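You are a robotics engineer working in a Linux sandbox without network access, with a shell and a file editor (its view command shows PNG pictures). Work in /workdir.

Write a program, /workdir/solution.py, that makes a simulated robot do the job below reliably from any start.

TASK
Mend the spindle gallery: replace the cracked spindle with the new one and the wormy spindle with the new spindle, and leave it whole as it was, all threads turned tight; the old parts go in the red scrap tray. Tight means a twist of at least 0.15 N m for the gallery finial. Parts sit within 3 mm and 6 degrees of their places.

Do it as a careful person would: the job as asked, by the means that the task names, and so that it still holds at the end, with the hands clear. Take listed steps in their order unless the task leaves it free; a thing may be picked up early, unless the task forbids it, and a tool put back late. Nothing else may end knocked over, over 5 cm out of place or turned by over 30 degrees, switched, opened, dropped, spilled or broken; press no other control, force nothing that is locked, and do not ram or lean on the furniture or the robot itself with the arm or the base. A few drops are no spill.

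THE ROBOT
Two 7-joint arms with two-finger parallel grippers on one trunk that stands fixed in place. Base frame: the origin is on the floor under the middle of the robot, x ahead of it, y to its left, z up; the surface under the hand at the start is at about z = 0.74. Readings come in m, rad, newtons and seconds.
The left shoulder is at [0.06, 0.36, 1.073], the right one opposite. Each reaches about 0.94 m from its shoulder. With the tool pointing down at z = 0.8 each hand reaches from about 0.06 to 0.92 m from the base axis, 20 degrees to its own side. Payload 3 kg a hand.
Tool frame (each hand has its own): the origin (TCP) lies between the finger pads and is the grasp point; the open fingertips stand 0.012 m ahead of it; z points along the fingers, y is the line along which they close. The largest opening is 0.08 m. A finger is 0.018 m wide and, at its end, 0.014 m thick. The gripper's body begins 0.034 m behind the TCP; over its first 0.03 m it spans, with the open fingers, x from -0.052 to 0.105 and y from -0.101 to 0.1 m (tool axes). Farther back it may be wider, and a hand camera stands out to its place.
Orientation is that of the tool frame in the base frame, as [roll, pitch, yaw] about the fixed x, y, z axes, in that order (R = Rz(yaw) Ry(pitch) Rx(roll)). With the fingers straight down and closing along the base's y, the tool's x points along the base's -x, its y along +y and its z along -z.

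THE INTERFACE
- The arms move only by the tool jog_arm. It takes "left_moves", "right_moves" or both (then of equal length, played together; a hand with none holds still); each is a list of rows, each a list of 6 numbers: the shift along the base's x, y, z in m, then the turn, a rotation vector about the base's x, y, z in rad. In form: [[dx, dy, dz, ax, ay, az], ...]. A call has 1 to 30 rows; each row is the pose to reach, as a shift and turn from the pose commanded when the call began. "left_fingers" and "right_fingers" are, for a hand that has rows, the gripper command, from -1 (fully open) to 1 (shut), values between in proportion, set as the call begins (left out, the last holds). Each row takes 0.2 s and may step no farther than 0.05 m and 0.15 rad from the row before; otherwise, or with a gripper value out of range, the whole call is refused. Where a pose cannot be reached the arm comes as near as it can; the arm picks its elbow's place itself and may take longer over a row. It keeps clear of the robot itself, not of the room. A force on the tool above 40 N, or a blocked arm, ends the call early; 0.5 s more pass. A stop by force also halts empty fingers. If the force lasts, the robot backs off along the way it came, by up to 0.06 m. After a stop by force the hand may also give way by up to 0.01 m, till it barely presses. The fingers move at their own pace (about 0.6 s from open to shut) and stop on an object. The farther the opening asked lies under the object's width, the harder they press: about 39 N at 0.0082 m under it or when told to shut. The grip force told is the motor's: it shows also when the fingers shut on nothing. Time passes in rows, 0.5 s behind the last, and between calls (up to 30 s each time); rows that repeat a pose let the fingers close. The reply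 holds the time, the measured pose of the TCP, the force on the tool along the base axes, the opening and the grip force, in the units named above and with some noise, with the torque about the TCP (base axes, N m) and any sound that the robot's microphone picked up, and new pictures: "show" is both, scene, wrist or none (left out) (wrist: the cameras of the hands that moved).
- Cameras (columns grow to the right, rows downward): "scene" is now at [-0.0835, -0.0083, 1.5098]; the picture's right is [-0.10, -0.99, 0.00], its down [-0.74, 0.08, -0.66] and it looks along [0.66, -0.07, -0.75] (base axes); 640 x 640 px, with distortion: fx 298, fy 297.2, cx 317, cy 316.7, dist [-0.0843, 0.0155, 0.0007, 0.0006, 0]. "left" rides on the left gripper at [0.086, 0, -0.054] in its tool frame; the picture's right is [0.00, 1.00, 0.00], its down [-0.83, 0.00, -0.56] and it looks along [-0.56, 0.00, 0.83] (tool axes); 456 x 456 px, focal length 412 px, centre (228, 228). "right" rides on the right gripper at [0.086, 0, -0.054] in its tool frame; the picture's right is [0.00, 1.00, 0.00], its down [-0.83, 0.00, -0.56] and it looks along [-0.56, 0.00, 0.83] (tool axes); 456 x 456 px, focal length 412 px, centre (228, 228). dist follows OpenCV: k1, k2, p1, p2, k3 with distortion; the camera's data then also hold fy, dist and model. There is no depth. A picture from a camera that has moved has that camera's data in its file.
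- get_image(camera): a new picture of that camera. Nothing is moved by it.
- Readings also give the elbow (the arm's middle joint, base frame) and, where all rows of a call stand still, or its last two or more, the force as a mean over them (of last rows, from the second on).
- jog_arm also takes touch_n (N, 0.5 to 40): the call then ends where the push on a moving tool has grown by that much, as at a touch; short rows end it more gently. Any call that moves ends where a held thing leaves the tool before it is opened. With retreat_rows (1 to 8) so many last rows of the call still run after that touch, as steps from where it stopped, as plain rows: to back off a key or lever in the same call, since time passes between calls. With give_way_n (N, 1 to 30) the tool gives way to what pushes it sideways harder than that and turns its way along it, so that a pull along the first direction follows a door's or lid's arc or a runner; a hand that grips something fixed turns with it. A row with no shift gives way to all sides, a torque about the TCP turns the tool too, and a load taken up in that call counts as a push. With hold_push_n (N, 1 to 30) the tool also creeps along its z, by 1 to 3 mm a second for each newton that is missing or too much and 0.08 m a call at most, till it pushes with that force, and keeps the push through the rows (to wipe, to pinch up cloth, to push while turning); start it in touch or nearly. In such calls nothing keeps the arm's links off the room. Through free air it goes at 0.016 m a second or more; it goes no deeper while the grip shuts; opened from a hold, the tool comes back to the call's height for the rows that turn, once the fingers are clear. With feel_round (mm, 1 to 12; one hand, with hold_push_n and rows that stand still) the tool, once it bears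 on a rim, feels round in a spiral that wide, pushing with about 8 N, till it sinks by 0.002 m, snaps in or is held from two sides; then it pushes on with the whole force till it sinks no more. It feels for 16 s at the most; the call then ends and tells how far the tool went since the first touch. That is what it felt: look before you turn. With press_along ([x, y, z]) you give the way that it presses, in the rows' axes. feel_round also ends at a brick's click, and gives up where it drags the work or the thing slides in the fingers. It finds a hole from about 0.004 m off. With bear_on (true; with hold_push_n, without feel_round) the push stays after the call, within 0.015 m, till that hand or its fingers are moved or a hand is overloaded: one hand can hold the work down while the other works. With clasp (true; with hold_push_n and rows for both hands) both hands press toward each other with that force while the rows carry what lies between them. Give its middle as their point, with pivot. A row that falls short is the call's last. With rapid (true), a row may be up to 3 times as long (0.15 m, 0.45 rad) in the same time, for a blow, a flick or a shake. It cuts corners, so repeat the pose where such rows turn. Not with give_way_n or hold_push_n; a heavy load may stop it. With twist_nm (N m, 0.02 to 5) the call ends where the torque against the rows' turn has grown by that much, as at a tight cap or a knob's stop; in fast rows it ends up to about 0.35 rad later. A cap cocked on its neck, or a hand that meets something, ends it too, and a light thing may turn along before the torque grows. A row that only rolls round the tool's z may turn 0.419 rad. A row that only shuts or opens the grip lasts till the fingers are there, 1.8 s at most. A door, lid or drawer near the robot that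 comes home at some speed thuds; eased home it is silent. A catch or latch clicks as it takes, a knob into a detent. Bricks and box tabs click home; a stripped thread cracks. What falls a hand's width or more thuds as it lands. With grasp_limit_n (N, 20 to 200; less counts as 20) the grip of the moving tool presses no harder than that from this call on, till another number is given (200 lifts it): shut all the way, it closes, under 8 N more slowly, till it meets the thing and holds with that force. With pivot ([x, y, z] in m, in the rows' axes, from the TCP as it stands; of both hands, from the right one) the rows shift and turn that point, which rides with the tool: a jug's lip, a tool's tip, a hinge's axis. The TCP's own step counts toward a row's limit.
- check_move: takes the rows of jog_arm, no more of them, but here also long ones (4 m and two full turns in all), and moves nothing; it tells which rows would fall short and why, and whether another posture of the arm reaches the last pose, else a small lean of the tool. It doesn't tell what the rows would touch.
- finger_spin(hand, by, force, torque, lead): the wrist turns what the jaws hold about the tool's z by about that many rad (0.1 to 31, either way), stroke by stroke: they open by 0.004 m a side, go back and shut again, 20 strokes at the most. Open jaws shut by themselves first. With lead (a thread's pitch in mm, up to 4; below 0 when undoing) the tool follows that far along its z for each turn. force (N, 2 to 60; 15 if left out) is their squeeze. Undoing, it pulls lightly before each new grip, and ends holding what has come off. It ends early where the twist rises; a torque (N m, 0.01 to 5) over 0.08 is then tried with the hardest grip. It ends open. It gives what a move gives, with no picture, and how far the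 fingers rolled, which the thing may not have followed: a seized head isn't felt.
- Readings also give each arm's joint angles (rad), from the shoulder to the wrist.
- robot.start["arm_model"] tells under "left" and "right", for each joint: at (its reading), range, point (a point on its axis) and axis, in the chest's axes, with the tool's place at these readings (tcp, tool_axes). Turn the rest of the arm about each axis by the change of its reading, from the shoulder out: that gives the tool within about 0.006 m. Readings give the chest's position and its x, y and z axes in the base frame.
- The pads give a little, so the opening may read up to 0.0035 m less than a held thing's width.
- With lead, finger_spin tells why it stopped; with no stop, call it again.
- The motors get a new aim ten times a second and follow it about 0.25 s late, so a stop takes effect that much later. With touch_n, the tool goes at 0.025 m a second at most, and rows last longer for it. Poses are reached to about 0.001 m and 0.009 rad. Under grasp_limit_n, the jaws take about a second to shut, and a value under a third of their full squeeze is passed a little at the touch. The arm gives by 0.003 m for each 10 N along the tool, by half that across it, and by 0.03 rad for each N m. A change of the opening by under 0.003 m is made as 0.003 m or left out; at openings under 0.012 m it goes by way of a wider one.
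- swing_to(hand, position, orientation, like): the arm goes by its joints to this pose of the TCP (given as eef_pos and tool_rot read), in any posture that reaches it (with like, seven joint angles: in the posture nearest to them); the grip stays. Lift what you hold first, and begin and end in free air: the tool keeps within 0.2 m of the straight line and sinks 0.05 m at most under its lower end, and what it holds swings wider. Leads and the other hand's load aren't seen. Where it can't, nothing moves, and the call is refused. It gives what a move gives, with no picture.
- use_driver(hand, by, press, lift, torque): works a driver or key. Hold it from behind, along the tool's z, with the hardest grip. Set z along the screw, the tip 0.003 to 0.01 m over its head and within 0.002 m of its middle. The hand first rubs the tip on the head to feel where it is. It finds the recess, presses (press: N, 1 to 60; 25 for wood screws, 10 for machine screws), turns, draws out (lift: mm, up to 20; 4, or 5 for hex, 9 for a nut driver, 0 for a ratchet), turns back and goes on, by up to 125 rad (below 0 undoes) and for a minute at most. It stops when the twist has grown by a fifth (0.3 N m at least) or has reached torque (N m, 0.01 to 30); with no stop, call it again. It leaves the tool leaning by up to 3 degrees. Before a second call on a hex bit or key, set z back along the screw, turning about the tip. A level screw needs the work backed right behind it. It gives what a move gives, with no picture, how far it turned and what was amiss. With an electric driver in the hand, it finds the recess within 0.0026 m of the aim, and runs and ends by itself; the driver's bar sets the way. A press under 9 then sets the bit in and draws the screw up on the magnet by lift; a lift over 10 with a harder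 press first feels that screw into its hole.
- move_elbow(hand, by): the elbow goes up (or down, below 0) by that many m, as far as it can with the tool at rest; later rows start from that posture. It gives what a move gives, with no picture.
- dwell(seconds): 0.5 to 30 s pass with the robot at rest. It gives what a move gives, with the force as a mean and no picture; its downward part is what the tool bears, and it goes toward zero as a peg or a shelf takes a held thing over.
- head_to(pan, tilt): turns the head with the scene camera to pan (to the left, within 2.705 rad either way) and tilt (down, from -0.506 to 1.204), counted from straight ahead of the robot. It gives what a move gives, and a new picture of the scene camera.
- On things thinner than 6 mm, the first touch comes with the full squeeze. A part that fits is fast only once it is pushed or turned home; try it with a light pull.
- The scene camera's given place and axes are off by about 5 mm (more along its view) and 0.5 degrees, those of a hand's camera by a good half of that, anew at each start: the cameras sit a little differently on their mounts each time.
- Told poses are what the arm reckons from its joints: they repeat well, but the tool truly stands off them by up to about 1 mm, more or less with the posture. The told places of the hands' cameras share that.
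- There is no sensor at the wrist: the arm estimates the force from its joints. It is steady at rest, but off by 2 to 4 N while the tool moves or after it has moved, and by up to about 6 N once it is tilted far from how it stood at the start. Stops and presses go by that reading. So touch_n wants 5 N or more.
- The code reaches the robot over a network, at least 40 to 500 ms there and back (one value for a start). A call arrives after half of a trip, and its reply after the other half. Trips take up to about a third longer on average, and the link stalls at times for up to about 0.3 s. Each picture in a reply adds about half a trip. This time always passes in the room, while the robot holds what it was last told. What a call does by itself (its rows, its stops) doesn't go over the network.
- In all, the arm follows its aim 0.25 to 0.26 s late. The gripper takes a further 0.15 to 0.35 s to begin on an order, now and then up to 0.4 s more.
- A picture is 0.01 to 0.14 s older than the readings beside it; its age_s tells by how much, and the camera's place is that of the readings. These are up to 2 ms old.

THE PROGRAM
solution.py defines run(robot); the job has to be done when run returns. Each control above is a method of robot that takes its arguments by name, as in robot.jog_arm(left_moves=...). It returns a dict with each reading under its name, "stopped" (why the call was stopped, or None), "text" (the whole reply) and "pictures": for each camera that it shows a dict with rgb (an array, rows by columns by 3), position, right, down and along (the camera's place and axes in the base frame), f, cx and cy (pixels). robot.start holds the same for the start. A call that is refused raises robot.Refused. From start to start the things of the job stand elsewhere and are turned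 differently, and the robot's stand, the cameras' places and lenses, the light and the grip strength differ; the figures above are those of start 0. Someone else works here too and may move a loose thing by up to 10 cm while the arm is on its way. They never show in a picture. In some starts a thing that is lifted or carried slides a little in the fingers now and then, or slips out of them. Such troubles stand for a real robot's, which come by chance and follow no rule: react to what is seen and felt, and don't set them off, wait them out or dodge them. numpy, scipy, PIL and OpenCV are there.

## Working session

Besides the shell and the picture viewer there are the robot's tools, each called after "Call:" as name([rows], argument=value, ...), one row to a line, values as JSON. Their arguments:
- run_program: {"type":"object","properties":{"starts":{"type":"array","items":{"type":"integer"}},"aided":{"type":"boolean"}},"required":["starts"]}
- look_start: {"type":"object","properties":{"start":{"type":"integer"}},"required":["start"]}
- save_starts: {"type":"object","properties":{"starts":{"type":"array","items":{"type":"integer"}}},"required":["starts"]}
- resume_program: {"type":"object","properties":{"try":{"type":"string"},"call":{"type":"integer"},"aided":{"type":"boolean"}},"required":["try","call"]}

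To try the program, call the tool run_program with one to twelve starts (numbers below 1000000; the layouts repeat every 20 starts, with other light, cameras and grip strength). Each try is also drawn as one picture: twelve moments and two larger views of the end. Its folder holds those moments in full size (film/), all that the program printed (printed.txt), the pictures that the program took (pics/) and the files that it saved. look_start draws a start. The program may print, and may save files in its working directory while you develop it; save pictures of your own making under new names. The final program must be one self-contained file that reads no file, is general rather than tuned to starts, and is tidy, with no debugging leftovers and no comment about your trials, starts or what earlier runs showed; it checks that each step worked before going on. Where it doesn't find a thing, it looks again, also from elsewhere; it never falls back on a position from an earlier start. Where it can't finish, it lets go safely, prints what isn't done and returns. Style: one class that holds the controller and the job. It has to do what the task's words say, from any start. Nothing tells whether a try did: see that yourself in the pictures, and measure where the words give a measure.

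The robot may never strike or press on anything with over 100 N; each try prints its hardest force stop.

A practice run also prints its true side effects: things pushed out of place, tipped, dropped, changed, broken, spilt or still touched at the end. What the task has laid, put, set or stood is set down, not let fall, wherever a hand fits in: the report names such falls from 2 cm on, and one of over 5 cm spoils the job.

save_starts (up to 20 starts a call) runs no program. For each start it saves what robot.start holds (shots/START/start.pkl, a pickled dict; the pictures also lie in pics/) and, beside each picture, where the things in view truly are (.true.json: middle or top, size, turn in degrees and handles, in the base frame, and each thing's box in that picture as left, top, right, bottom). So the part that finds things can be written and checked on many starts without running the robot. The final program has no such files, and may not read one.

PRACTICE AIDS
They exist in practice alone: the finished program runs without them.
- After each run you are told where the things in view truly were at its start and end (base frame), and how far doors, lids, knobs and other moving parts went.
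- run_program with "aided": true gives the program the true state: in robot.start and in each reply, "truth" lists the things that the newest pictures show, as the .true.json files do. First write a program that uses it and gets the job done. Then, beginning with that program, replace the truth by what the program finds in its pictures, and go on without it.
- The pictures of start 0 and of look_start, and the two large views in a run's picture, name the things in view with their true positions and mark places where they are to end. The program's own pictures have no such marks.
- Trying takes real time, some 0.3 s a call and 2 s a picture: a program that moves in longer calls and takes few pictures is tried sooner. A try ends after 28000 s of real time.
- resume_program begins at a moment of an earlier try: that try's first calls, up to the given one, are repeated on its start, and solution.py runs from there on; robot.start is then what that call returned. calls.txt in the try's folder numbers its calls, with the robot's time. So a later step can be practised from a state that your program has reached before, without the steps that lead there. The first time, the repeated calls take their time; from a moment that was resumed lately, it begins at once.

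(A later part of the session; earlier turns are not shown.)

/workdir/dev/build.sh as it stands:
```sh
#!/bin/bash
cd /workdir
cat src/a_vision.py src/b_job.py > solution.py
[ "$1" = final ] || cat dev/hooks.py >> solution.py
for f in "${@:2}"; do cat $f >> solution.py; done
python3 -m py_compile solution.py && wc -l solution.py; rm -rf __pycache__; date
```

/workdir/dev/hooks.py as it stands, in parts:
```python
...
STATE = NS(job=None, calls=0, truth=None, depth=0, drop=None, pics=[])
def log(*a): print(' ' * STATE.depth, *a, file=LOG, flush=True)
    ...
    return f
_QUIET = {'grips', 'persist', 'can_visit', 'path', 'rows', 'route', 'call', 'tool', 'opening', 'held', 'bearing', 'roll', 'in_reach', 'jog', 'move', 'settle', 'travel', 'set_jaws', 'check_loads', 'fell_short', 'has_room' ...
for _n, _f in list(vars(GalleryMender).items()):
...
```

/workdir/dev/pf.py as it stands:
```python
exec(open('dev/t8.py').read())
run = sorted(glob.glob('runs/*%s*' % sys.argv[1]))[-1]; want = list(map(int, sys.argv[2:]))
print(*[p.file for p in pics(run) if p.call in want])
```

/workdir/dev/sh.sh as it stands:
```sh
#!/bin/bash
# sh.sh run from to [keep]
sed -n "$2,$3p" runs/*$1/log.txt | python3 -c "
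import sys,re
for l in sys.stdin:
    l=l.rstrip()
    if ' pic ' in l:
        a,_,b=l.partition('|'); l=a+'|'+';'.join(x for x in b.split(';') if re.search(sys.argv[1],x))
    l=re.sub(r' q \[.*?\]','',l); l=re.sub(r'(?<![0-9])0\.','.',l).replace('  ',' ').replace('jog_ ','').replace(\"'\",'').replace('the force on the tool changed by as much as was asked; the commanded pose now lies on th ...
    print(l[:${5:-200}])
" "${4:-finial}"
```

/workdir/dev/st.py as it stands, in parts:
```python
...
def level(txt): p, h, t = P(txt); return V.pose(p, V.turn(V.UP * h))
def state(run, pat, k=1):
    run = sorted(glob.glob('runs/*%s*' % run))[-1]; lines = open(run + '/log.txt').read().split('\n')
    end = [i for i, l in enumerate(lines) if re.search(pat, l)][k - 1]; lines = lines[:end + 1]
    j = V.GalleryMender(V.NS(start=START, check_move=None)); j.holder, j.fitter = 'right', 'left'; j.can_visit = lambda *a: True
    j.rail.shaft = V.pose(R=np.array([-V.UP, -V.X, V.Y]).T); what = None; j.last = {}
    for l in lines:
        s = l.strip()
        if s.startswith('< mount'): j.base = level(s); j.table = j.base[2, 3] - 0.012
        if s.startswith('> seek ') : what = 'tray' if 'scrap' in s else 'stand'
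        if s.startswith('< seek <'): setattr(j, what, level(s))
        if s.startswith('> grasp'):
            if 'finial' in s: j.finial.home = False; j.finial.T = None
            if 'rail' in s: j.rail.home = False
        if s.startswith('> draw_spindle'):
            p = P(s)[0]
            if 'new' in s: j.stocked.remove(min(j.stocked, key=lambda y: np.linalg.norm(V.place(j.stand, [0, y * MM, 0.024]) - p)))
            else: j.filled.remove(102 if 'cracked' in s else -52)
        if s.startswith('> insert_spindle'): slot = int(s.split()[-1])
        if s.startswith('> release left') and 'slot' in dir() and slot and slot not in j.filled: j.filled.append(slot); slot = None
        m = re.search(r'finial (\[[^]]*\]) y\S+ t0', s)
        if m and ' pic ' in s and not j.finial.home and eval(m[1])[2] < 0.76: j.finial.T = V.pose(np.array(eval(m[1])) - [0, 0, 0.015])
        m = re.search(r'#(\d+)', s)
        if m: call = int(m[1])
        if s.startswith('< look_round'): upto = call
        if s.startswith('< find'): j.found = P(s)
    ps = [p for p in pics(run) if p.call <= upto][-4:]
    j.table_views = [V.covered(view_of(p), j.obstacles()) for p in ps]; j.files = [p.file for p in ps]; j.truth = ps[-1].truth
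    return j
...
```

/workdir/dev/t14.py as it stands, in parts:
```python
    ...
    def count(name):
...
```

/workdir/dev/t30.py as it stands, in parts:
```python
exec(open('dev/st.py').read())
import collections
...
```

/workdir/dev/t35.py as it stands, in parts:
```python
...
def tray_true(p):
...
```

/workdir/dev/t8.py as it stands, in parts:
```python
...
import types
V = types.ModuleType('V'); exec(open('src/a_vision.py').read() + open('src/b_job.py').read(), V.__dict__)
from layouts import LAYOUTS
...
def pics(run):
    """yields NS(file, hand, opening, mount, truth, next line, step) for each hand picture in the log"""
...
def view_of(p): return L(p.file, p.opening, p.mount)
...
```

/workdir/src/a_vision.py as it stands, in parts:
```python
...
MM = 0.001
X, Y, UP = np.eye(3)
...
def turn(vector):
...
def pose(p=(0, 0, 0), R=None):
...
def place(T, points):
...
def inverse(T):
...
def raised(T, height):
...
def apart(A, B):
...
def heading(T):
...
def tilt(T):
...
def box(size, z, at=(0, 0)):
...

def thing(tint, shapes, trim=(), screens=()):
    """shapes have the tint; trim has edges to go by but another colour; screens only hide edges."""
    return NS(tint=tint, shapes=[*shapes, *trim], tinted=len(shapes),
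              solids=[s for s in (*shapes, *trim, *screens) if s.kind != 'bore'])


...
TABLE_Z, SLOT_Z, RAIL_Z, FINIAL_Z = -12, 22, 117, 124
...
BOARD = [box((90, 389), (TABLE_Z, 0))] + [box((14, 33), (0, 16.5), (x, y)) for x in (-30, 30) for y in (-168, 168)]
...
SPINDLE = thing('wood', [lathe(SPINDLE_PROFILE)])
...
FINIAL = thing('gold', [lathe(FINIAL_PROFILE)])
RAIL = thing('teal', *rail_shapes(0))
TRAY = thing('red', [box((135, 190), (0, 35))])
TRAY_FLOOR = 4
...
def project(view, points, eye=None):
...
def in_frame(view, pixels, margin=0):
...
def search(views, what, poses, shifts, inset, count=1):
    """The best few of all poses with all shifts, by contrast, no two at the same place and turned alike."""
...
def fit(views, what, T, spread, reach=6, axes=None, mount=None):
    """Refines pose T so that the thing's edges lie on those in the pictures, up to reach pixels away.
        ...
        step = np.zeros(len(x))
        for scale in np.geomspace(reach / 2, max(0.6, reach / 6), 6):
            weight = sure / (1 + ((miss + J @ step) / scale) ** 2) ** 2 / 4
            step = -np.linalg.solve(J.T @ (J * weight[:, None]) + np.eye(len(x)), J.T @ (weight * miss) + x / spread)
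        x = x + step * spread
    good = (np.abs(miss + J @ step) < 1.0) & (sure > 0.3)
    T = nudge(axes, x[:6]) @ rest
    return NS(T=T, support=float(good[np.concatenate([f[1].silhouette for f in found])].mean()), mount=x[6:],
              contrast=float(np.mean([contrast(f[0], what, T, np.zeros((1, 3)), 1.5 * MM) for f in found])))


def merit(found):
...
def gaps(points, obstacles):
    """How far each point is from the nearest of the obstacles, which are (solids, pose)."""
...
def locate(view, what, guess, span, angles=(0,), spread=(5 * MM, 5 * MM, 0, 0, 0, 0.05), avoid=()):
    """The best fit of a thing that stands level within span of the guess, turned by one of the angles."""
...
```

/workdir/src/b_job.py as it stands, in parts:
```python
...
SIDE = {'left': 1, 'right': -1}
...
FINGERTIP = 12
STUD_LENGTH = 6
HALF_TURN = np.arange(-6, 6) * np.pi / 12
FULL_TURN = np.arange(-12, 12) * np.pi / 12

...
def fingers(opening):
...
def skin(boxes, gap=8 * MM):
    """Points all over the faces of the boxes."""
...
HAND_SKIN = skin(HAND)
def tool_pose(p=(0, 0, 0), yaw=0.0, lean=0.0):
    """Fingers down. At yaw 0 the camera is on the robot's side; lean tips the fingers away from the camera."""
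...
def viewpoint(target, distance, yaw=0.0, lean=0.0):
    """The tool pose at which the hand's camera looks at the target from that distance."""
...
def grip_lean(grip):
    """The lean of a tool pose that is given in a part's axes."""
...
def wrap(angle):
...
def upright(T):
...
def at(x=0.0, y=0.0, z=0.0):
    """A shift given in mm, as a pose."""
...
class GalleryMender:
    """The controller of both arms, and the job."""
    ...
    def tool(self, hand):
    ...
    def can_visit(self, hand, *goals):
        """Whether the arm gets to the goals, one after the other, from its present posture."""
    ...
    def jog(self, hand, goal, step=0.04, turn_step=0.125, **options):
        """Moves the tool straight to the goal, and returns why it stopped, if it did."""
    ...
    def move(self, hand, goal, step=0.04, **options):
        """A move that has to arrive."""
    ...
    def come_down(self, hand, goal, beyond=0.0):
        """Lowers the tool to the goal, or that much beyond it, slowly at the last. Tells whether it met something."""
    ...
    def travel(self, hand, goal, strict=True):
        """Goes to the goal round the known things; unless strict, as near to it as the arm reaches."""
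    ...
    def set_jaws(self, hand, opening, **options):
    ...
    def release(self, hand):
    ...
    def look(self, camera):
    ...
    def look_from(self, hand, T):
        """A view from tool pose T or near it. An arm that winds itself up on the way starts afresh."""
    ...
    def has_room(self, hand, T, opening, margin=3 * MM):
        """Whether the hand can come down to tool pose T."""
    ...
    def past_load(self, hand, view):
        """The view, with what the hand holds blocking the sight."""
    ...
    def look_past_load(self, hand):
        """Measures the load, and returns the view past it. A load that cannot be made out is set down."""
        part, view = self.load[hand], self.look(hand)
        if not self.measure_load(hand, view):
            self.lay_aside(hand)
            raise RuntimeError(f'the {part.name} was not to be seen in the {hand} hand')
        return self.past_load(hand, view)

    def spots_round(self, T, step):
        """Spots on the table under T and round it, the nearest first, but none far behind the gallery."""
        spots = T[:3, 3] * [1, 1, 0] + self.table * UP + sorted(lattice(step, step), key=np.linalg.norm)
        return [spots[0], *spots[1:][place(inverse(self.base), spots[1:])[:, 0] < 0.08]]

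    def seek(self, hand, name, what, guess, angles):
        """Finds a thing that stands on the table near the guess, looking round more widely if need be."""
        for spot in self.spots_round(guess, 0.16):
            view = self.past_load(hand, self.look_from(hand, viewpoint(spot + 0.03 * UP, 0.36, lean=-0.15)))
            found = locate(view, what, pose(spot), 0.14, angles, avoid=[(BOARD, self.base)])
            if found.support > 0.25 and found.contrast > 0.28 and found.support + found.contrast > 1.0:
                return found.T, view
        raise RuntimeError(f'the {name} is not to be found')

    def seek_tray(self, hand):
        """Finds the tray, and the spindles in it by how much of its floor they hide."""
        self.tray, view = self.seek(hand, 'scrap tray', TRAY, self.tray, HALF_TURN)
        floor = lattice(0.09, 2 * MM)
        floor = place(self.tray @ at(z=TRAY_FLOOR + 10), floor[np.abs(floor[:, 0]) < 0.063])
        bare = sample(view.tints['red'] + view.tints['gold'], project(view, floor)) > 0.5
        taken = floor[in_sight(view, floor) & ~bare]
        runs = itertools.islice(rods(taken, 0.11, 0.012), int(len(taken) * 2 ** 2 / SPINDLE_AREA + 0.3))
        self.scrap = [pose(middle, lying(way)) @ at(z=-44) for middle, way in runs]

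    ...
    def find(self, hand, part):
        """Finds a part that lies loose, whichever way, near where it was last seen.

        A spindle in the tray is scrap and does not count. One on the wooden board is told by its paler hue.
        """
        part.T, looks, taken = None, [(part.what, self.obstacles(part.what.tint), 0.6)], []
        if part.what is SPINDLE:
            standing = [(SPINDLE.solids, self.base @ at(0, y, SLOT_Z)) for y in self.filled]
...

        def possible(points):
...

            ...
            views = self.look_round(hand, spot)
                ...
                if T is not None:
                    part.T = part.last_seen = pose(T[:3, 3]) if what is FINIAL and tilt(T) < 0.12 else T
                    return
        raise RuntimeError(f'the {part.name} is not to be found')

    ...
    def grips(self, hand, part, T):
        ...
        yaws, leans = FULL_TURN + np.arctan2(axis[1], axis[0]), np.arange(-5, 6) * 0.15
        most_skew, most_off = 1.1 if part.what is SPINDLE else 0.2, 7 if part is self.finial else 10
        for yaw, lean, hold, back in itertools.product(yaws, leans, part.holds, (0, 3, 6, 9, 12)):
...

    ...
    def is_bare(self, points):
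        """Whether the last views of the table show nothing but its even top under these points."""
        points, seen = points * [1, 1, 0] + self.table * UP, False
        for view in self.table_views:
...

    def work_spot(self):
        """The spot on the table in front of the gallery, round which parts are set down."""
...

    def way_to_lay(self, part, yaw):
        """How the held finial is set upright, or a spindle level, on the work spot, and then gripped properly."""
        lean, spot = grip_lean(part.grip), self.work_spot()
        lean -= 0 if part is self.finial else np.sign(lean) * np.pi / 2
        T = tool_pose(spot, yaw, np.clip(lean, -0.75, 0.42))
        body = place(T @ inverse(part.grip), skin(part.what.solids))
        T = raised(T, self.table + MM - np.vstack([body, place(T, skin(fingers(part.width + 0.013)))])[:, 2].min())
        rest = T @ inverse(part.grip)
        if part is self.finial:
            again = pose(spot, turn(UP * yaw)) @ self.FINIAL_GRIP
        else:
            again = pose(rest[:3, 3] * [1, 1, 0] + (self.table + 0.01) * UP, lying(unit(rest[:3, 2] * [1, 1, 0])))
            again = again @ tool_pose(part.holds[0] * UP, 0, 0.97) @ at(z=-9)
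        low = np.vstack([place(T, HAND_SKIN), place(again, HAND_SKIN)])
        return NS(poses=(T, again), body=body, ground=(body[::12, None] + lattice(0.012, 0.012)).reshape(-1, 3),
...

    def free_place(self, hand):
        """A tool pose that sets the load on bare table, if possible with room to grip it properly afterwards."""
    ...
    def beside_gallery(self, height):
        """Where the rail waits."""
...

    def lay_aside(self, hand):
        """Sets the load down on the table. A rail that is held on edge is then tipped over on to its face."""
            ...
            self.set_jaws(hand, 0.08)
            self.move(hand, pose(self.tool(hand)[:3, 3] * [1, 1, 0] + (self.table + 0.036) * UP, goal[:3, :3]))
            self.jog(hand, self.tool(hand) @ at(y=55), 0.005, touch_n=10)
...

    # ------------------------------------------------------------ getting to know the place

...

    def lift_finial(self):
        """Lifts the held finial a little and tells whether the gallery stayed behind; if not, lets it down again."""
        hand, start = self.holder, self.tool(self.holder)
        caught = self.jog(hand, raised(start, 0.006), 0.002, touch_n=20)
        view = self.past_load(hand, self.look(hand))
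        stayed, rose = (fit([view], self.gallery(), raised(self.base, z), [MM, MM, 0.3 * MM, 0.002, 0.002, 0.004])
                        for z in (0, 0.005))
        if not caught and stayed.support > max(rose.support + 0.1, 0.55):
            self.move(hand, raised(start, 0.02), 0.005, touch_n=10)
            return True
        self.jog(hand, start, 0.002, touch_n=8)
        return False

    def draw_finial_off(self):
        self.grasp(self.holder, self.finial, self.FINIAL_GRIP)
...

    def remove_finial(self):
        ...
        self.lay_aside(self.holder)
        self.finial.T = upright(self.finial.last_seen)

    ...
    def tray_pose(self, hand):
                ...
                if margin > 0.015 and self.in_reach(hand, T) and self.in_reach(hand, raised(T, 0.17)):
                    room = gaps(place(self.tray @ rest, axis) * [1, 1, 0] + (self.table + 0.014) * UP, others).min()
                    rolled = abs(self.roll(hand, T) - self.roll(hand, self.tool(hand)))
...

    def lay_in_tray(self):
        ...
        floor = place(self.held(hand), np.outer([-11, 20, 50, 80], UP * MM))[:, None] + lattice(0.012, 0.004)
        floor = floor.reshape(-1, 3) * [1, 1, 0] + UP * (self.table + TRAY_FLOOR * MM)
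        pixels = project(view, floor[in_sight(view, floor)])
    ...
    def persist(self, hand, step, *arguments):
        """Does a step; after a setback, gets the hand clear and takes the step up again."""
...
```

```bash
cd /workdir && python3 - <<'E'
p='src/a_vision.py'; s=open(p).read()
s=s.replace('''def thing(tint, shapes, trim=(), screens=()):
    """shapes have the tint; trim has edges to go by but another colour; screens only hide edges."""
    return NS(tint=tint, shapes=[*shapes, *trim], tinted=len(shapes),
''','''def thing(tint, shapes, trim=(), screens=(), inset=1.5):
    """shapes have the tint, from inset within their outline on; trim is of another colour; screens only hide edges."""
    return NS(tint=tint, shapes=[*shapes, *trim], tinted=len(shapes), inset=inset * MM,
''').replace("np.zeros((1, 3)), 1.5 * MM) for f in found])))","np.zeros((1, 3)), what.inset) for f in found])))")
s=s.replace("TRAY = thing('red', [box((135, 190), (0, 35))])","TRAY = thing('red', [box((133, 188), (0, 34.5))], inset=4)")
open(p,'w').write(s)
p='src/b_job.py'; s=open(p).read()
old=s[s.index("    def seek(self"):s.index("    def seek_tray")]
new='''    def seek(self, hand, name, what, guess, angles):
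        """Finds a thing that stands on the table near the guess, looking round more widely if need be.

        A find counts only in a view from right above it, which shows the whole thing.
        """
        for spot in self.spots_round(guess, 0.16):
            for _ in range(3):
                view = self.past_load(hand, self.look_from(hand, viewpoint(spot + 0.03 * UP, 0.36, lean=-0.15)))
                found = locate(view, what, pose(spot), 0.14, angles, avoid=[(BOARD, self.base)])
                if apart(found.T, pose(spot)) < 0.04 and found.contrast > 0.25 and found.support + found.contrast > 1.0:
                    return found.T, view
                if apart(found.T, pose(spot)) < 0.04 or merit(found) < 0.12:
                    break
                spot = found.T[:3, 3]
        raise RuntimeError(f'the {name} is not to be found')

'''
s=s.replace(old,new); open(p,'w').write(s)
E
cat > dev/t37.py <<'E'
exec(open('dev/t35.py').read().split("if __name__")[0])
out=[]
for r in sorted(glob.glob('runs/0*_start*')):
    if int(r[5:8]) not in (19,22,23,24): continue
    for p in [p for p in pics(r) if 'seek_tray' in p.steps and tray_true(p) is not None]:
        v=view_of(p); T=tray_true(p); whole=V.in_frame(v,V.project(v,V.place(T,[[x,y,0.03] for x in(-.07,.07) for y in(-.095,.095)]))).all()
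        spot=V.place(v.told,V.UP*0.36)*[1,1,0]+0.7405*V.UP
        f=V.locate(v,V.TRAY,V.pose(spot),0.14,V.HALF_TURN)
        ok=V.apart(f.T,T)<0.006 and abs(V.wrap(2*(V.heading(f.T)-V.heading(T))))<0.15
        out.append((ok,whole,f.support,f.contrast,V.apart(f.T,V.pose(spot)),p.file[5:]))
for ok in (1,0):
  for whole in (1,0):
    A=[o for o in out if o[0]==ok and o[1]==whole]
    if A: A.sort(key=lambda o:(o[2]+o[3])*(1 if ok else -1)); print('ok',ok,'whole',whole,len(A),'median',np.median([o[2:4] for o in A],0).round(2),['%.2f %.2f %.2f %s'%o[2:] for o in A[:6]])
E
time python3 dev/t37.py
```

```text
ok 1 whole 1 238 median [0.81 0.98] ['0.43 0.39 0.00 019_start60/pics/483_right.png', '0.39 0.52 0.00 019_start60/pics/503_right.png', '0.59 0.82 0.04 024_start79/pics/300_left.png', '0.64 0.83 0.00 023_start53/pics/395_left.png', '0.53 0.96 0.01 019_start67/pics/254_right.png', '0.58 0.96 0.13 024_start74/pics/208_left.png']
ok 1 whole 0 3 median [0.7  0.98] ['0.63 1.00 0.03 024_start81/pics/276_left.png', '0.70 0.98 0.11 024_start74/pics/219_left.png', '0.93 0.98 0.03 024_start76/pics/291_left.png']
ok 0 whole 1 11 median [0.38 0.37] ['0.52 0.37 0.15 024_start79/pics/200_left.png', '0.43 0.43 0.14 019_start60/pics/463_right.png', '0.44 0.40 0.12 019_start67/pics/125_right.png', '0.40 0.40 0.12 019_start67/pics/170_right.png', '0.39 0.40 0.12 019_start67/pics/078_right.png', '0.38 0.40 0.12 019_start67/pics/214_right.png']
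ok 0 whole 0 55 median [0.37 0.36] ['0.75 0.61 0.14 024_start79/pics/202_left.png', '0.66 0.64 0.14 019_start67/pics/218_right.png', '0.66 0.58 0.14 019_start60/pics/468_right.png', '0.63 0.58 0.13 024_start79/pics/276_left.png', '0.51 0.57 0.14 019_start67/pics/081_right.png', '0.50 0.56 0.13 019_start60/pics/507_right.png']
real	1m39.981s
user	1m29.344s
sys	0m16.519s
```

```bash
cd /workdir && cat > dev/t38.py <<'E'
exec(open('dev/st.py').read())
out=[]
for r in sorted(glob.glob('runs/0*_start*')):
    if int(r[5:8])<20: continue
    txt=open(r+'/log.txt').read()
    for p in [p for p in pics(r) if p.steps[-1]=='lift_finial']:
        before=txt[:txt.index('#%d pic'%p.call)]
        base=level(re.findall(r'< measure_base (<.*>)',before)[-1]); base=V.upright(base)
        row=[]
        for up in (0,0.0045,0.006):
            v=view_of(p); v.eye=V.raised(v.eye,up); v.tool=V.raised(v.tool,up); v.covers=[(V.fingers(p.opening),v.tool),(V.FINIAL.solids,v.tool@V.inverse(V.GalleryMender.FINIAL_GRIP))]
            fs=[V.fit([v],V.RAIL,base@V.at(z=V.RAIL_Z+z),[1.5*MM,1.5*MM,1*MM,0.002,0.002,0.006],10) for z in (0,5)]
            b=max(fs,key=lambda f:f.support)
            row+=[(b.T[2,3]-base[2,3])*1e3-V.RAIL_Z,b.support]
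        out.append(row+[r[5:]])
A=np.array([o[:-1] for o in out]); np.set_printoptions(precision=2,suppress=True)
print(len(A)); print(np.percentile(A,[0,5,50,95,100],axis=0)); print([o for o in out if '72' in o[-1]]); print([out[i] for i in np.argsort(-np.abs(A[:,0]))[:3]])
E
time python3 dev/t38.py | sed 's/np.float64//g'
```

```text
52
[[-1.12  0.76  3.18  0.77  4.79  0.76]
 [-0.79  0.81  3.66  0.81  5.15  0.79]
 [-0.14  0.92  4.4   0.92  5.78  0.9 ]
 [ 0.63  0.99  5.19  0.99  6.54  0.98]
 [ 1.19  1.    5.76  1.    7.02  1.  ]]
[[(-1.0048124715225129), 0.9337016574585635, (3.579586461292962), 0.9392265193370166, (4.83485695006047), 0.9171270718232044, '024_start72']]
[[(1.1911987165192812), 0.9090909090909091, (5.76416712568772), 0.9090909090909091, (7.023373031713405), 0.9040404040404041, '020_start67'], [(-1.119458950020757), 0.9180327868852459, (3.425913190741255), 0.9234972677595629, (4.7859301479247165), 0.907103825136612, '020_start70'], [(-1.0048124715225129), 0.9337016574585635, (3.579586461292962), 0.9392265193370166, (4.83485695006047), 0.9171270718232044, '024_start72']]
real	0m20.338s
user	0m20.168s
sys	0m0.263s
```

```bash
cd /workdir && dev/sh.sh 024_start74 1470 1575 finial 170 | grep -v "fit gold\|swin\|look_round\|park" | awk '/plan|grasp|XX|pic|find|stopped|grasp_limit|locate/' | cut -c1-200; grep -n "< plan\|< free_place" runs/024_start74/log.txt | cut -c1-140
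```

```text
   < find <[.5127 .0804 .7563] h-119.6 t113.4>
   > plan_grip right finial <[.5127 .0804 .7563] h-119.6 t113.4>
   < plan <[.5167 .0854 .7601] h-128.5 t162.8> cost 1.93 lean 1.68 open .037 [-.006  .   .0044]
    #684 pic right | finial [.521, .091, .75] y134 t114
   > grasp right finial <[-.0063 .0001 .0046] h-1.4 t84.1>
    #692 1446.9s r n1 {right_fingers: 1.0, grasp_limit_n: 200} -> [.5163, .0858, .7603] [3.141, -.304, -2.241] F [-1.4, .1, 1.6] Tz -.08 o .0246 30.0
    #693 1448.5s r n7 {touch_n: 20} -> [.5157, .0862, .7726] [3.141, -.304, -2.241] F [-3.1, -.2, 1.4] Tz .02 o .0 23.0 !! stops so far: 1, the hardest at 40 N stopped in
   XX pick_up the finial slipped out of the right hand
  > find right finial
    #699 pic right | finial [.509, .066, .753] y145 t90
    #701 pic right | finial [.509, .066, .753] y145 t90
    #703 pic right | finial [.509, .066, .753] y145 t90
    #705 pic right | finial [.509, .066, .753] y145 t90
  < find <[.5002 .054 .7536] h76.5 t89.4>
   #707 pic right | finial [.509, .066, .753] y145 t90
  < locate <[ .4972 -.1299 .7409] h3.7 t.0> s.48 c.78
  > pick_up right finial
   > plan_grip right finial <[.5002 .054 .7536] h76.5 t89.4>
   < plan <[.5045 .0603 .759 ] h-124.9 t154.2> cost 1.42 lean 1.11 open .037 [-.0054 .   .0077]
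    #714 pic right | finial [.509, .066, .753] y145 t90
   > grasp right finial <[-.0049 -.0001 .0079] h179.5 t116.3>
    #718 1492.5s r n1 {right_fingers: 1.0, grasp_limit_n: 200} -> [.5046, .0604, .7585] [-3.141, -.449, -2.184] F [-1.3, -1.0, 1.4] Tz .0 o .025 29.6 !! stops so far: 1, 
    #719 1494.3s r n7 {touch_n: 20} -> [.5039, .0608, .7858] [-3.141, -.447, -2.184] F [-2.1, .5, .9] Tz -.07 o .0 21.0 !! stops so far: 1, the hardest at 40 N stopped in
   XX pick_up the finial slipped out of the right hand
  > find right finial
228:   < free_place <[0.5494 0.0449 0.7559] h-150.0 t180.0>
735:     < plan <[0.55   0.0454 0.7565] h-150.0 t180.0> cost 0.29 lean -0.00 open 0.037 [0.    0.    0.017]
805:     < plan <[0.5327 0.0851 0.7581] h-56.3 t154.2> cost 1.87 lean 1.61 open 0.037 [-0.003   0.      0.0049]
825:     < free_place <[0.5489 0.046  0.7591] h150.0 t155.9>
872:     < plan <[0.5611 0.0212 0.7561] h-176.8 t171.4> cost 2.03 lean 1.92 open 0.037 [0.    0.    0.005]
892:     < free_place <[0.5289 0.046  0.7572] h150.0 t155.9>
939:     < plan <[0.542  0.0423 0.7558] h-35.5 t180.0> cost 2.10 lean -2.07 open 0.037 [0.    0.    0.005]
959:     < free_place <[0.5289 0.026  0.7575] h-90.0 t137.0>
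1006:     < plan <[0.5147 0.0056 0.756 ] h-60.8 t171.4> cost 1.95 lean -1.88 open 0.037 [0.    0.    0.005]
1025:     < free_place <[0.5289 0.046  0.7575] h-90.0 t137.0>
1085:     < plan <[0.5233 0.0283 0.7557] h-86.7 t171.4> cost 1.96 lean -1.91 open 0.037 [0.    0.    0.005]
1105:     < free_place <[0.5289 0.066  0.7575] h-45.0 t137.0>
1152:     < plan <[0.537  0.0513 0.756 ] h-31.9 t180.0> cost 2.10 lean -2.06 open 0.037 [0.    0.    0.005]
1172:     < free_place <[0.5289 0.026  0.7575] h-90.0 t137.0>
1219:     < plan <[0.5229 0.0102 0.7557] h-79.4 t171.4> cost 1.96 lean -1.91 open 0.037 [0.    0.    0.005]
1237:     < free_place <[0.5289 0.046  0.7575] h-90.0 t137.0>
1284:     < plan <[0.5503 0.0269 0.7589] h-117.7 t162.8> cost 1.93 lean -1.76 open 0.037 [0.0029 0.     0.0044]
1301:     < free_place <[0.5289 0.066  0.7579] h-45.0 t137.0>
1361:     < plan <[0.5407 0.0449 0.7557] h-32.9 t180.0> cost 2.10 lean -2.07 open 0.037 [0.    0.    0.005]
1381:     < free_place <[0.5289 0.066  0.7575] h60.0 t137.0>
1441:      < plan_shove [2]
1487:     < plan <[0.5167 0.0854 0.7601] h-128.5 t162.8> cost 1.93 lean 1.68 open 0.037 [-0.006   0.      0.0044]
1555:     < plan <[0.5045 0.0603 0.759 ] h-124.9 t154.2> cost 1.42 lean 1.11 open 0.037 [-0.0054  0.      0.0077]
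1620:     < plan <[0.5075 0.0642 0.7584] h-125.5 t162.8> cost 1.94 lean 1.75 open 0.037 [-0.003   0.      0.0045]
1640:     < free_place <[0.5489 0.046  0.7587] h150.0 t155.9>
1687:     < plan <[0.5637 0.0371 0.7554] h149.0 t171.4> cost 2.37 lean 2.23 open 0.037 [0.    0.    0.005]
1704:     < free_place <[0.5289 0.046  0.7604] h135.0 t155.9>
1751:     < plan <[0.5326 0.0445 0.7554] h-52.4 t180.0> cost 2.07 lean -2.05 open 0.037 [0.    0.    0.005]
1769:     < free_place <[0.5089 0.046  0.7575] h-90.0 t137.0>
1816:     < plan <[0.5111 0.0341 0.7561] h-72.2 t171.4> cost 1.96 lean -1.90 open 0.037 [0.    0.    0.005]
1836:     < free_place <[0.5289 0.066  0.7575] h-45.0 t137.0>
```

```bash
cd /workdir && grep -n "stops so far" runs/024_start74/log.txt | head -1 | cut -c1-400; n=$(grep -n "stops so far" runs/024_start74/log.txt | head -1 | cut -d: -f1); dev/sh.sh 024_start74 $((n-14)) $((n+1)) finial 230; python3 dev/pf.py 024_start74 684 714
```

```text
1504:       #693 1448.5s jog_ r n7 {'touch_n': 20} -> [0.5157, 0.0862, 0.7726] [3.141, -0.304, -2.241] F [-3.1, -0.2, 1.4] Tz 0.02 o 0.0 23.0 q [1.0, 0.9, -0.3, 1.5, 0.2, 1.1, -0.2] !! stops so far: 1, the hardest at 40 N stopped in row 5 (right hand): the force on the tool passed its limit at 40 N (the readings are from after the stop); the commanded pose is now the measured one
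    #683 1437.0s r n3 -> [.5178, .0847, .811] [3.136, -.298, -2.24] F [-1.4, -.8, 1.2] Tz .07 o .0366 .1
    #684 pic right | finial [.521, .091, .75] y134 t114
    fit gold <[.5121 .0805 .756 ] h-119.7 t113.7> s.73 c.89
   > come_down right <[.5161 .0855 .7601] h-128.5 t162.8>
    #685 1439.7s r n5 {touch_n: 7} -> [.5154, .085, .7674] [-3.141, -.303, -2.241] F [-1.1, -1.0, 1.3] Tz .0 o .0366 .1
    #686 1441.2s r n4 {touch_n: 6} -> [.5156, .0859, .7598] [-3.134, -.299, -2.251] F [-1.9, -.1, -.6] Tz .21 o .0366 .0
   < come_down False
    #687 1442.1s r n1 -> [.5165, .0855, .7606] [3.136, -.296, -2.239] F [-1.4, -.6, .9] Tz .09 o .0366 .0
    #688 1443.0s r n1 -> [.5162, .0859, .7606] [3.141, -.304, -2.241] F [-1.4, -.9, 1.6] Tz -.01 o .0366 .0
    #689 1443.8s r n1 -> [.516, .0847, .7592] [3.141, -.304, -2.241] F [-2.3, -.6, 2.8] Tz .0 o .0366 .0
    #690 1444.7s r n1 -> [.5163, .0859, .7604] [3.141, -.304, -2.241] F [-1.5, -.2, 1.8] Tz -.08 o .0366 .1
    #691 1445.6s r n1 -> [.5163, .0858, .7603] [3.141, -.304, -2.241] F [-1.5, -.1, 1.7] Tz -.08 o .0366 .1
   > grasp right finial <[-.0063 .0001 .0046] h-1.4 t84.1>
    #692 1446.9s r n1 {right_fingers: 1.0, grasp_limit_n: 200} -> [.5163, .0858, .7603] [3.141, -.304, -2.241] F [-1.4, .1, 1.6] Tz -.08 o .0246 30.0
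    #693 1448.5s r n7 {touch_n: 20} -> [.5157, .0862, .7726] [3.141, -.304, -2.241] F [-3.1, -.2, 1.4] Tz .02 o .0 23.0 !! stops so far: 1, the hardest at 40 N stopped in row 5 (right hand): the force on the tool passed its limit 
   XX pick_up the finial slipped out of the right hand
runs/024_start74/pics/734_right.png runs/024_start74/pics/764_right.png
```

```bash
cd /workdir && python3 dev/mont.py /tmp/m.png 3 1.0 runs/024_start74/pics/734_right.png $(python3 dev/pf.py 024_start74 701) runs/024_start74/pics/764_right.png; grep -n "#719\|#720" runs/024_start74/log.txt | cut -c1-420; sed -n 728,745p runs/024_start74/calls.txt | cut -c1-160
```

```text
1568:       #719 1494.3s jog_ r n7 {'touch_n': 20} -> [0.5039, 0.0608, 0.7858] [-3.141, -0.447, -2.184] F [-2.1, 0.5, 0.9] Tz -0.07 o 0.0 21.0 q [1.0, 0.9, -0.3, 1.5, 0.1, 1.2, -0.3] !! stops so far: 1, the hardest at 40 N stopped in row 7 (right hand): the held thing left the tool; the commanded pose is now the measured one
1569:       #720 1496.0s dwel r n0 {'seconds': 1.0} -> [0.5039, 0.0607, 0.7856] [-3.141, -0.449, -2.184] F [-2.3, -0.1, 0.8] Tz -0.05 o 0.0 21.3 q [1.0, 0.9, -0.3, 1.5, 0.1, 1.2, -0.3] !! stops so far: 1, the hardest at 40 N
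728 1511.6 s get_image
729 1513.6 s jog_arm
730 1513.8 s get_image
731 1516.8 s jog_arm
732 1517.0 s get_image
733 1523.0 s jog_arm
734 1523.2 s get_image
735 1525.9 s jog_arm
736 1527.3 s swing_to
737 1527.6 s check_move
738 1529.4 s jog_arm
739 1533.4 s jog_arm
740 1534.8 s jog_arm
741 1535.0 s get_image
742 1537.6 s jog_arm
743 1539.1 s jog_arm
744 1540.1 s jog_arm
745 1541.7 s jog_arm
```

View /tmp/m.png

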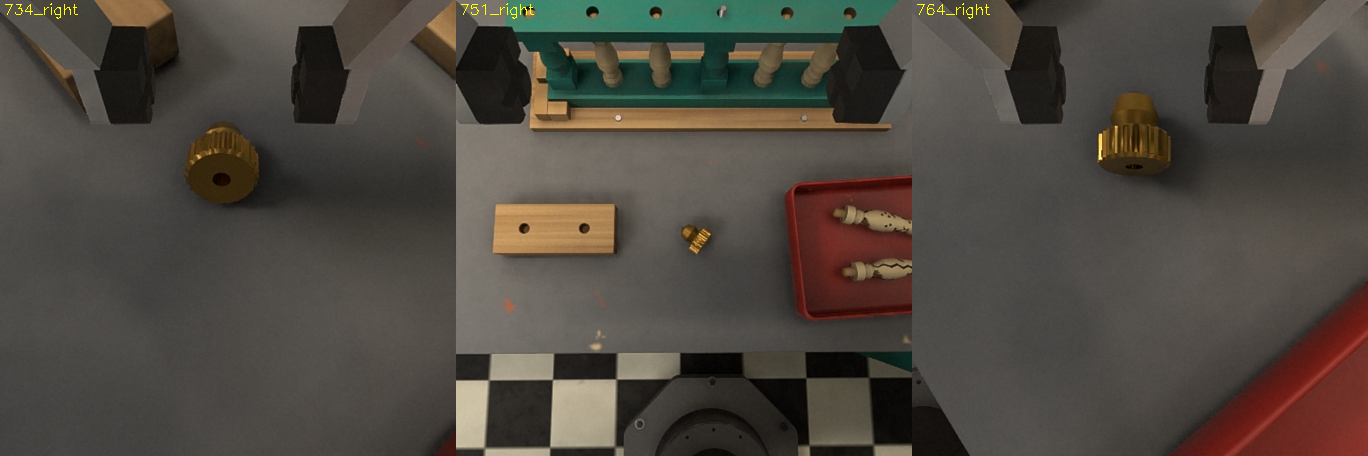

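```bash
cd /workdir && python3 - <<'E'
import glob,re,collections
C=collections.Counter()
for r in sorted(glob.glob('runs/0*_start*')):
    if int(r[5:8])<17: continue
    L=open(r+'/log.txt').read().split('\n')
    for i,l in enumerate(L):
        m=re.search(r'> grasp right finial <\[(.*?)\] h\S+ t(\S+)>',l)
        if not m or 'pick_up' not in ''.join(L[max(0,i-25):i]) : continue
        p=[float(x)*1e3 for x in m[1].split()]; t=float(m[2])
        end=next((k for k in range(i+1,len(L)) if re.search('> release right|fing r|XX|DROP',L[k])),None)
        res='slip' if end and 'slipped' in L[end] else 'forced' if end and 'DROP' in L[end] else 'held'
        z=re.search(r'-> \[(.*?)\]',L[i+1])[1].split(',')[2]
        C[('up z%d'%round((float(z)-0.74)*1e3) if t>170 else 'side off%d'%round(abs(p[0])),res)]+=1
for k in sorted(C): print(k,C[k])
E
grep -n "FINGERTIP\|def fingers" src/*.py | head
```

```text
('side off0', 'held') 3
('side off1', 'held') 1
('side off2', 'held') 1
('side off3', 'held') 2
('side off4', 'held') 2
('side off5', 'held') 1
('side off5', 'slip') 1
('side off6', 'held') 2
('side off7', 'held') 1
('up z13', 'held') 6
('up z14', 'forced') 4
('up z14', 'held') 18
('up z15', 'forced') 3
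('up z15', 'held') 6
('up z157', 'held') 1
('up z16', 'held') 12
('up z16', 'slip') 1
('up z17', 'held') 2
src/b_job.py:7:FINGERTIP = 12
src/b_job.py:18:def fingers(opening):
src/b_job.py:484:        turns = [tool_pose((0, 0, 0), yaw, lean) @ at(z=-FINGERTIP) for lean in leans for yaw in FULL_TURN]
src/b_job.py:640:        spot = self.base @ tool_pose(np.array([0, 77 * SIDE[hand], FINIAL_Z + FINGERTIP]) * MM)
src/b_job.py:644:        height = self.tool(hand)[2, 3] - (FINIAL_Z + FINGERTIP) * MM
```

```bash
cd /workdir && grep -n "\[1, 1, 0\]" src/b_job.py | cut -c1-170 && python3 - <<'E'
p='src/b_job.py'; s=open(p).read()
def rep(a,b):
    global s
    assert s.count(a)==1,(s.count(a),a); s=s.replace(a,b)
def between(a,b,new):
    global s
    i=s.index(a); j=s.index(b,i); s=s[:i]+new+s[j:]

# one helper for points over the table
rep('''    def spots_round(self, T, step):
''','''    def under(self, points, height=0.0):
        """The spots on the table under the points, or that high over it."""
        return points * [1, 1, 0] + (self.table + height) * UP

    def spots_round(self, T, step):
''')
rep("T[:3, 3] * [1, 1, 0] + self.table * UP + sorted","self.under(T[:3, 3]) + sorted")
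rep("points, seen = points * [1, 1, 0] + self.table * UP, False","points, seen = self.under(points), False")
rep("pose(self.tool(hand)[:3, 3] * [1, 1, 0] + (self.table + 0.036) * UP, goal[:3, :3])","pose(self.under(self.tool(hand)[:3, 3], 0.036), goal[:3, :3])")
rep("gaps(place(self.tray @ rest, axis) * [1, 1, 0] + (self.table + 0.014) * UP, others)","gaps(self.under(place(self.tray @ rest, axis), 0.014), others)")
rep("floor = floor.reshape(-1, 3) * [1, 1, 0] + UP * (self.table + TRAY_FLOOR * MM)","floor = self.under(floor.reshape(-1, 3), TRAY_FLOOR * MM)")
rep("self.finial.T = upright(self.finial.last_seen)","self.finial.T = pose(self.under(self.finial.last_seen[:3, 3]))")
rep('''                    part.T = part.last_seen = pose(T[:3, 3]) if what is FINIAL and tilt(T) < 0.12 else T
''','''                    if what is FINIAL and tilt(T) < 0.12:
                        T = pose(self.under(T[:3, 3], max(0.0, T[2, 3] - self.table)))
                    part.T = part.last_seen = T
''')
rep("7 if part is self.finial else 10","4 if part is self.finial else 10")

rep('''                return
            self.lay_aside(hand)
        raise RuntimeError(f'the {part.name} cannot be brought''','''                return
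            if not (part is self.finial and self.stand_finial_up(hand)):
                self.lay_aside(hand)
        raise RuntimeError(f'the {part.name} cannot be brought''')
between("    def way_to_lay(","        low = np.vstack([place(T, HAND_SKIN)",'''    def way_to_lay(self, part, yaw):
        """How the held finial or spindle is set on the work spot in a way that it can rest, and then gripped better."""
        lean, spot = grip_lean(part.grip), self.work_spot()
        tip = np.pi / 2 if part.what is SPINDLE else FINIAL_LYING if abs(lean) > 1.0 else 0.0
        T = tool_pose(spot, yaw, np.clip(lean - np.sign(lean) * tip, -0.75, 0.42))
        body = place(T @ inverse(part.grip), skin(part.what.solids))
        T = raised(T, self.table + MM - np.vstack([body, place(T, skin(fingers(part.width + 0.013)))])[:, 2].min())
        rest = pose(self.under((T @ inverse(part.grip))[:3, 3], 0.01 if tip else 0.0),
                    turn(UP * (yaw + np.pi * (tip * lean < 0))) @ turn(Y * tip))
        again = rest @ tool_pose(part.holds[0] * UP, 0, max(tip - 0.6, 0.0)) @ at(z=-9)
''')
between("    def lay_aside(","    # ------------------------------------------------------------ getting",'''    def set_down(self, hand, goal):
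        """Lowers the load until it meets its support, which it does at about the goal, and lets go."""
        if not self.come_down(hand, raised(goal, 0.015), 0.027):
            raise RuntimeError(f'the {self.load[hand].name} did not meet its support')
        self.release(hand)

    def lay_aside(self, hand):
        """Sets the load down on the table. A rail that is held on edge is then tipped over on to its face."""
        part = self.load[hand]
        goal = self.beside_gallery(TABLE_Z + 7) @ part.grip if part is self.rail else self.free_place(hand)
        self.travel(hand, raised(goal, 0.04))
        self.set_down(hand, goal)
        if part is self.rail and part.width < part.widths[0]:
            self.set_jaws(hand, 0.08)
            self.move(hand, pose(self.under(self.tool(hand)[:3, 3], 0.036), goal[:3, :3]))
            self.jog(hand, self.tool(hand) @ at(y=55), 0.005, touch_n=10)
        self.move(hand, raised(self.tool(hand), 0.05), 0.015)

    def stand_finial_up(self, hand):
        """Stands a finial that is held from the side on the rail, where the hand can lean. Tells whether it did."""
        grip, lean = self.finial.grip, grip_lean(self.finial.grip)
        if not (self.rail.home and 0.7 < abs(lean) < 1.8):
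            return False
        for y, yaw in itertools.product((77, -77), (0.0, 0.15, -0.15)):
            spot = self.base @ at(0, y * SIDE[hand], FINIAL_Z + 7)
            yaw += heading(spot) + np.pi * (lean < 0)
            goal = tool_pose(spot[:3, 3], yaw, np.clip(lean, -1.25, 1.25))
            goal[:3, 3] += spot[:3, 3] - (goal @ inverse(grip))[:3, 3]
            over = tool_pose(goal[:3, 3] + 0.05 * UP, yaw)
            if self.has_room(hand, raised(goal, 0.008), 0.04) and self.can_visit(hand, over, goal):
                self.travel(hand, over)
                self.move(hand, raised(goal, 0.04), 0.025)
                self.set_down(hand, goal)
                self.move(hand, raised(self.tool(hand), 0.06), 0.015)
                self.move(hand, raised(over, 0.02))
                return True
        return False

''')
between("    def lift_finial(","    def draw_finial_off",'''    def lift_finial(self):
        """Lifts the held finial a little and tells whether the gallery stayed behind; if not, sets it down again."""
        hand, start = self.holder, self.tool(self.holder)
        caught = self.jog(hand, raised(start, 0.007), 0.002, touch_n=20)
        view, seat = self.past_load(hand, self.look(hand)), self.base @ at(z=RAIL_Z)
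        rail = max((fit([view], RAIL, raised(seat, z), [1.5 * MM, 1.5 * MM, MM, 0.002, 0.002, 0.006], 10)
                    for z in (0, 0.005)), key=lambda f: f.support)
        if not caught and rail.support > 0.4 and rail.T[2, 3] - seat[2, 3] < 3 * MM:
            self.move(hand, raised(start, 0.02), 0.005, touch_n=10)
            return True
        self.jog(hand, raised(start, -0.01), 0.0015, touch_n=6)
        return False

''')
rep("STUD_LENGTH = 6\n","STUD_LENGTH = 6\nFINIAL_LYING = 2.0  # how far the axis of a finial that lies on its side is from upright\n")
open(p,'w').write(s)
E
dev/build.sh dev; awk 'length>120' src/*.py; cat dev/x_force.py; cat dev/x_old.py
```

```text
355:        spots = T[:3, 3] * [1, 1, 0] + self.table * UP + sorted(lattice(step, step), key=np.linalg.norm)
470:            ways.append((last + 0.012 * unit(last - first), first, 0.02 * unit((first - last) * [1, 1, 0])))
523:        goal = pose((place(found.T @ inverse(T), plan.goal[:3, 3]) - plan.goal[:3, 3]) * [1, 1, 0]) @ plan.goal
545:        points, seen = points * [1, 1, 0] + self.table * UP, False
569:            again = pose(rest[:3, 3] * [1, 1, 0] + (self.table + 0.01) * UP, lying(unit(rest[:3, 2] * [1, 1, 0])))
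608:            self.move(hand, pose(self.tool(hand)[:3, 3] * [1, 1, 0] + (self.table + 0.036) * UP, goal[:3, :3]))
972:                    room = gaps(place(self.tray @ rest, axis) * [1, 1, 0] + (self.table + 0.014) * UP, others).min()
991:        floor = floor.reshape(-1, 3) * [1, 1, 0] + UP * (self.table + TRAY_FLOOR * MM)
1785 solution.py
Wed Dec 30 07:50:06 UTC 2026

_persist = GalleryMender.persist
def _p(self, hand, step, *a):
    STATE.step = step.__name__ + (str(a[1]) if len(a) > 1 else '')
    return _persist(self, hand, step, *a)
GalleryMender.persist = _p
_run = run
def run(robot):
    rng = np.random.default_rng(int(np.asarray(robot.start['pictures']['scene']['rgb']).sum()))
    reach = {'remove_finial': 0.25, 'remove_rail': 0.6, 'scrap_spindle102': 0.2, 'fit_spindle102': 0.25, 'scrap_spindle-52': 0.2, 'fit_spindle-52': 0.35, 'refit_rail': 0.7, 'refit_finial': 0.35}
    plan = {k: [rng.uniform(0.02, reach[k])] for k in rng.choice(list(reach), 3, replace=False)}
    print('plan', {str(k): round(v[0], 2) for k, v in plan.items()})
    STATE.drop = lambda part: plan.get(STATE.step)
    _run(robot)

_persist = GalleryMender.persist
def _p(self, hand, step, *a):
    STATE.step = step.__name__ + (str(a[1]) if len(a) > 1 else '')
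    return _persist(self, hand, step, *a)
GalleryMender.persist = _p
_run = run
def run(robot):
    rng = np.random.default_rng(int(np.asarray(robot.start['pictures']['scene']['rgb']).sum()))
    plan = {'scrap_spindle102': [rng.uniform(0.015, 0.1)], 'scrap_spindle-52': [rng.uniform(0.015, 0.2)]}
    print('plan', {str(k): round(v[0], 2) for k, v in plan.items()})
    STATE.drop = lambda part: plan.get(STATE.step)
    _run(robot)
```

```bash
cd /workdir && cp src/a_vision.py dev/a_vision_v23.py && cp src/b_job.py dev/b_job_v23.py && cat > dev/x_finial.py <<'E'

_persist = GalleryMender.persist
def _p(self, hand, step, *a):
    STATE.step = step.__name__
    return _persist(self, hand, step, *a)
GalleryMender.persist = _p
def _short_job(self):
    self.persist(None, self.survey)
    self.persist(self.fitter, self.examine)
    self.persist(self.holder, self.prepare)
    self.persist(self.holder, self.remove_finial)
    self.persist(self.holder, self.refit_rail)
    self.persist(self.holder, self.refit_finial)
    self.undone = []
_mend = _short_job
_run = run
def run(robot):
    rng = np.random.default_rng(int(np.asarray(robot.start['pictures']['scene']['rgb']).sum()))
    plan = {'remove_finial': [rng.uniform(0.09, 0.22)], 'refit_finial': [rng.uniform(0.06, 0.25)]}
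    print('plan', {str(k): round(v[0], 2) for k, v in plan.items()})
    STATE.drop = lambda part: plan.get(STATE.step)
    _run(robot)
E
sed -i "s/'porch'}/'porch', 'under'}/" dev/hooks.py; dev/build.sh dev dev/x_finial.py
```

```text
1807 solution.py
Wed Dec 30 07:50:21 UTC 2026
```

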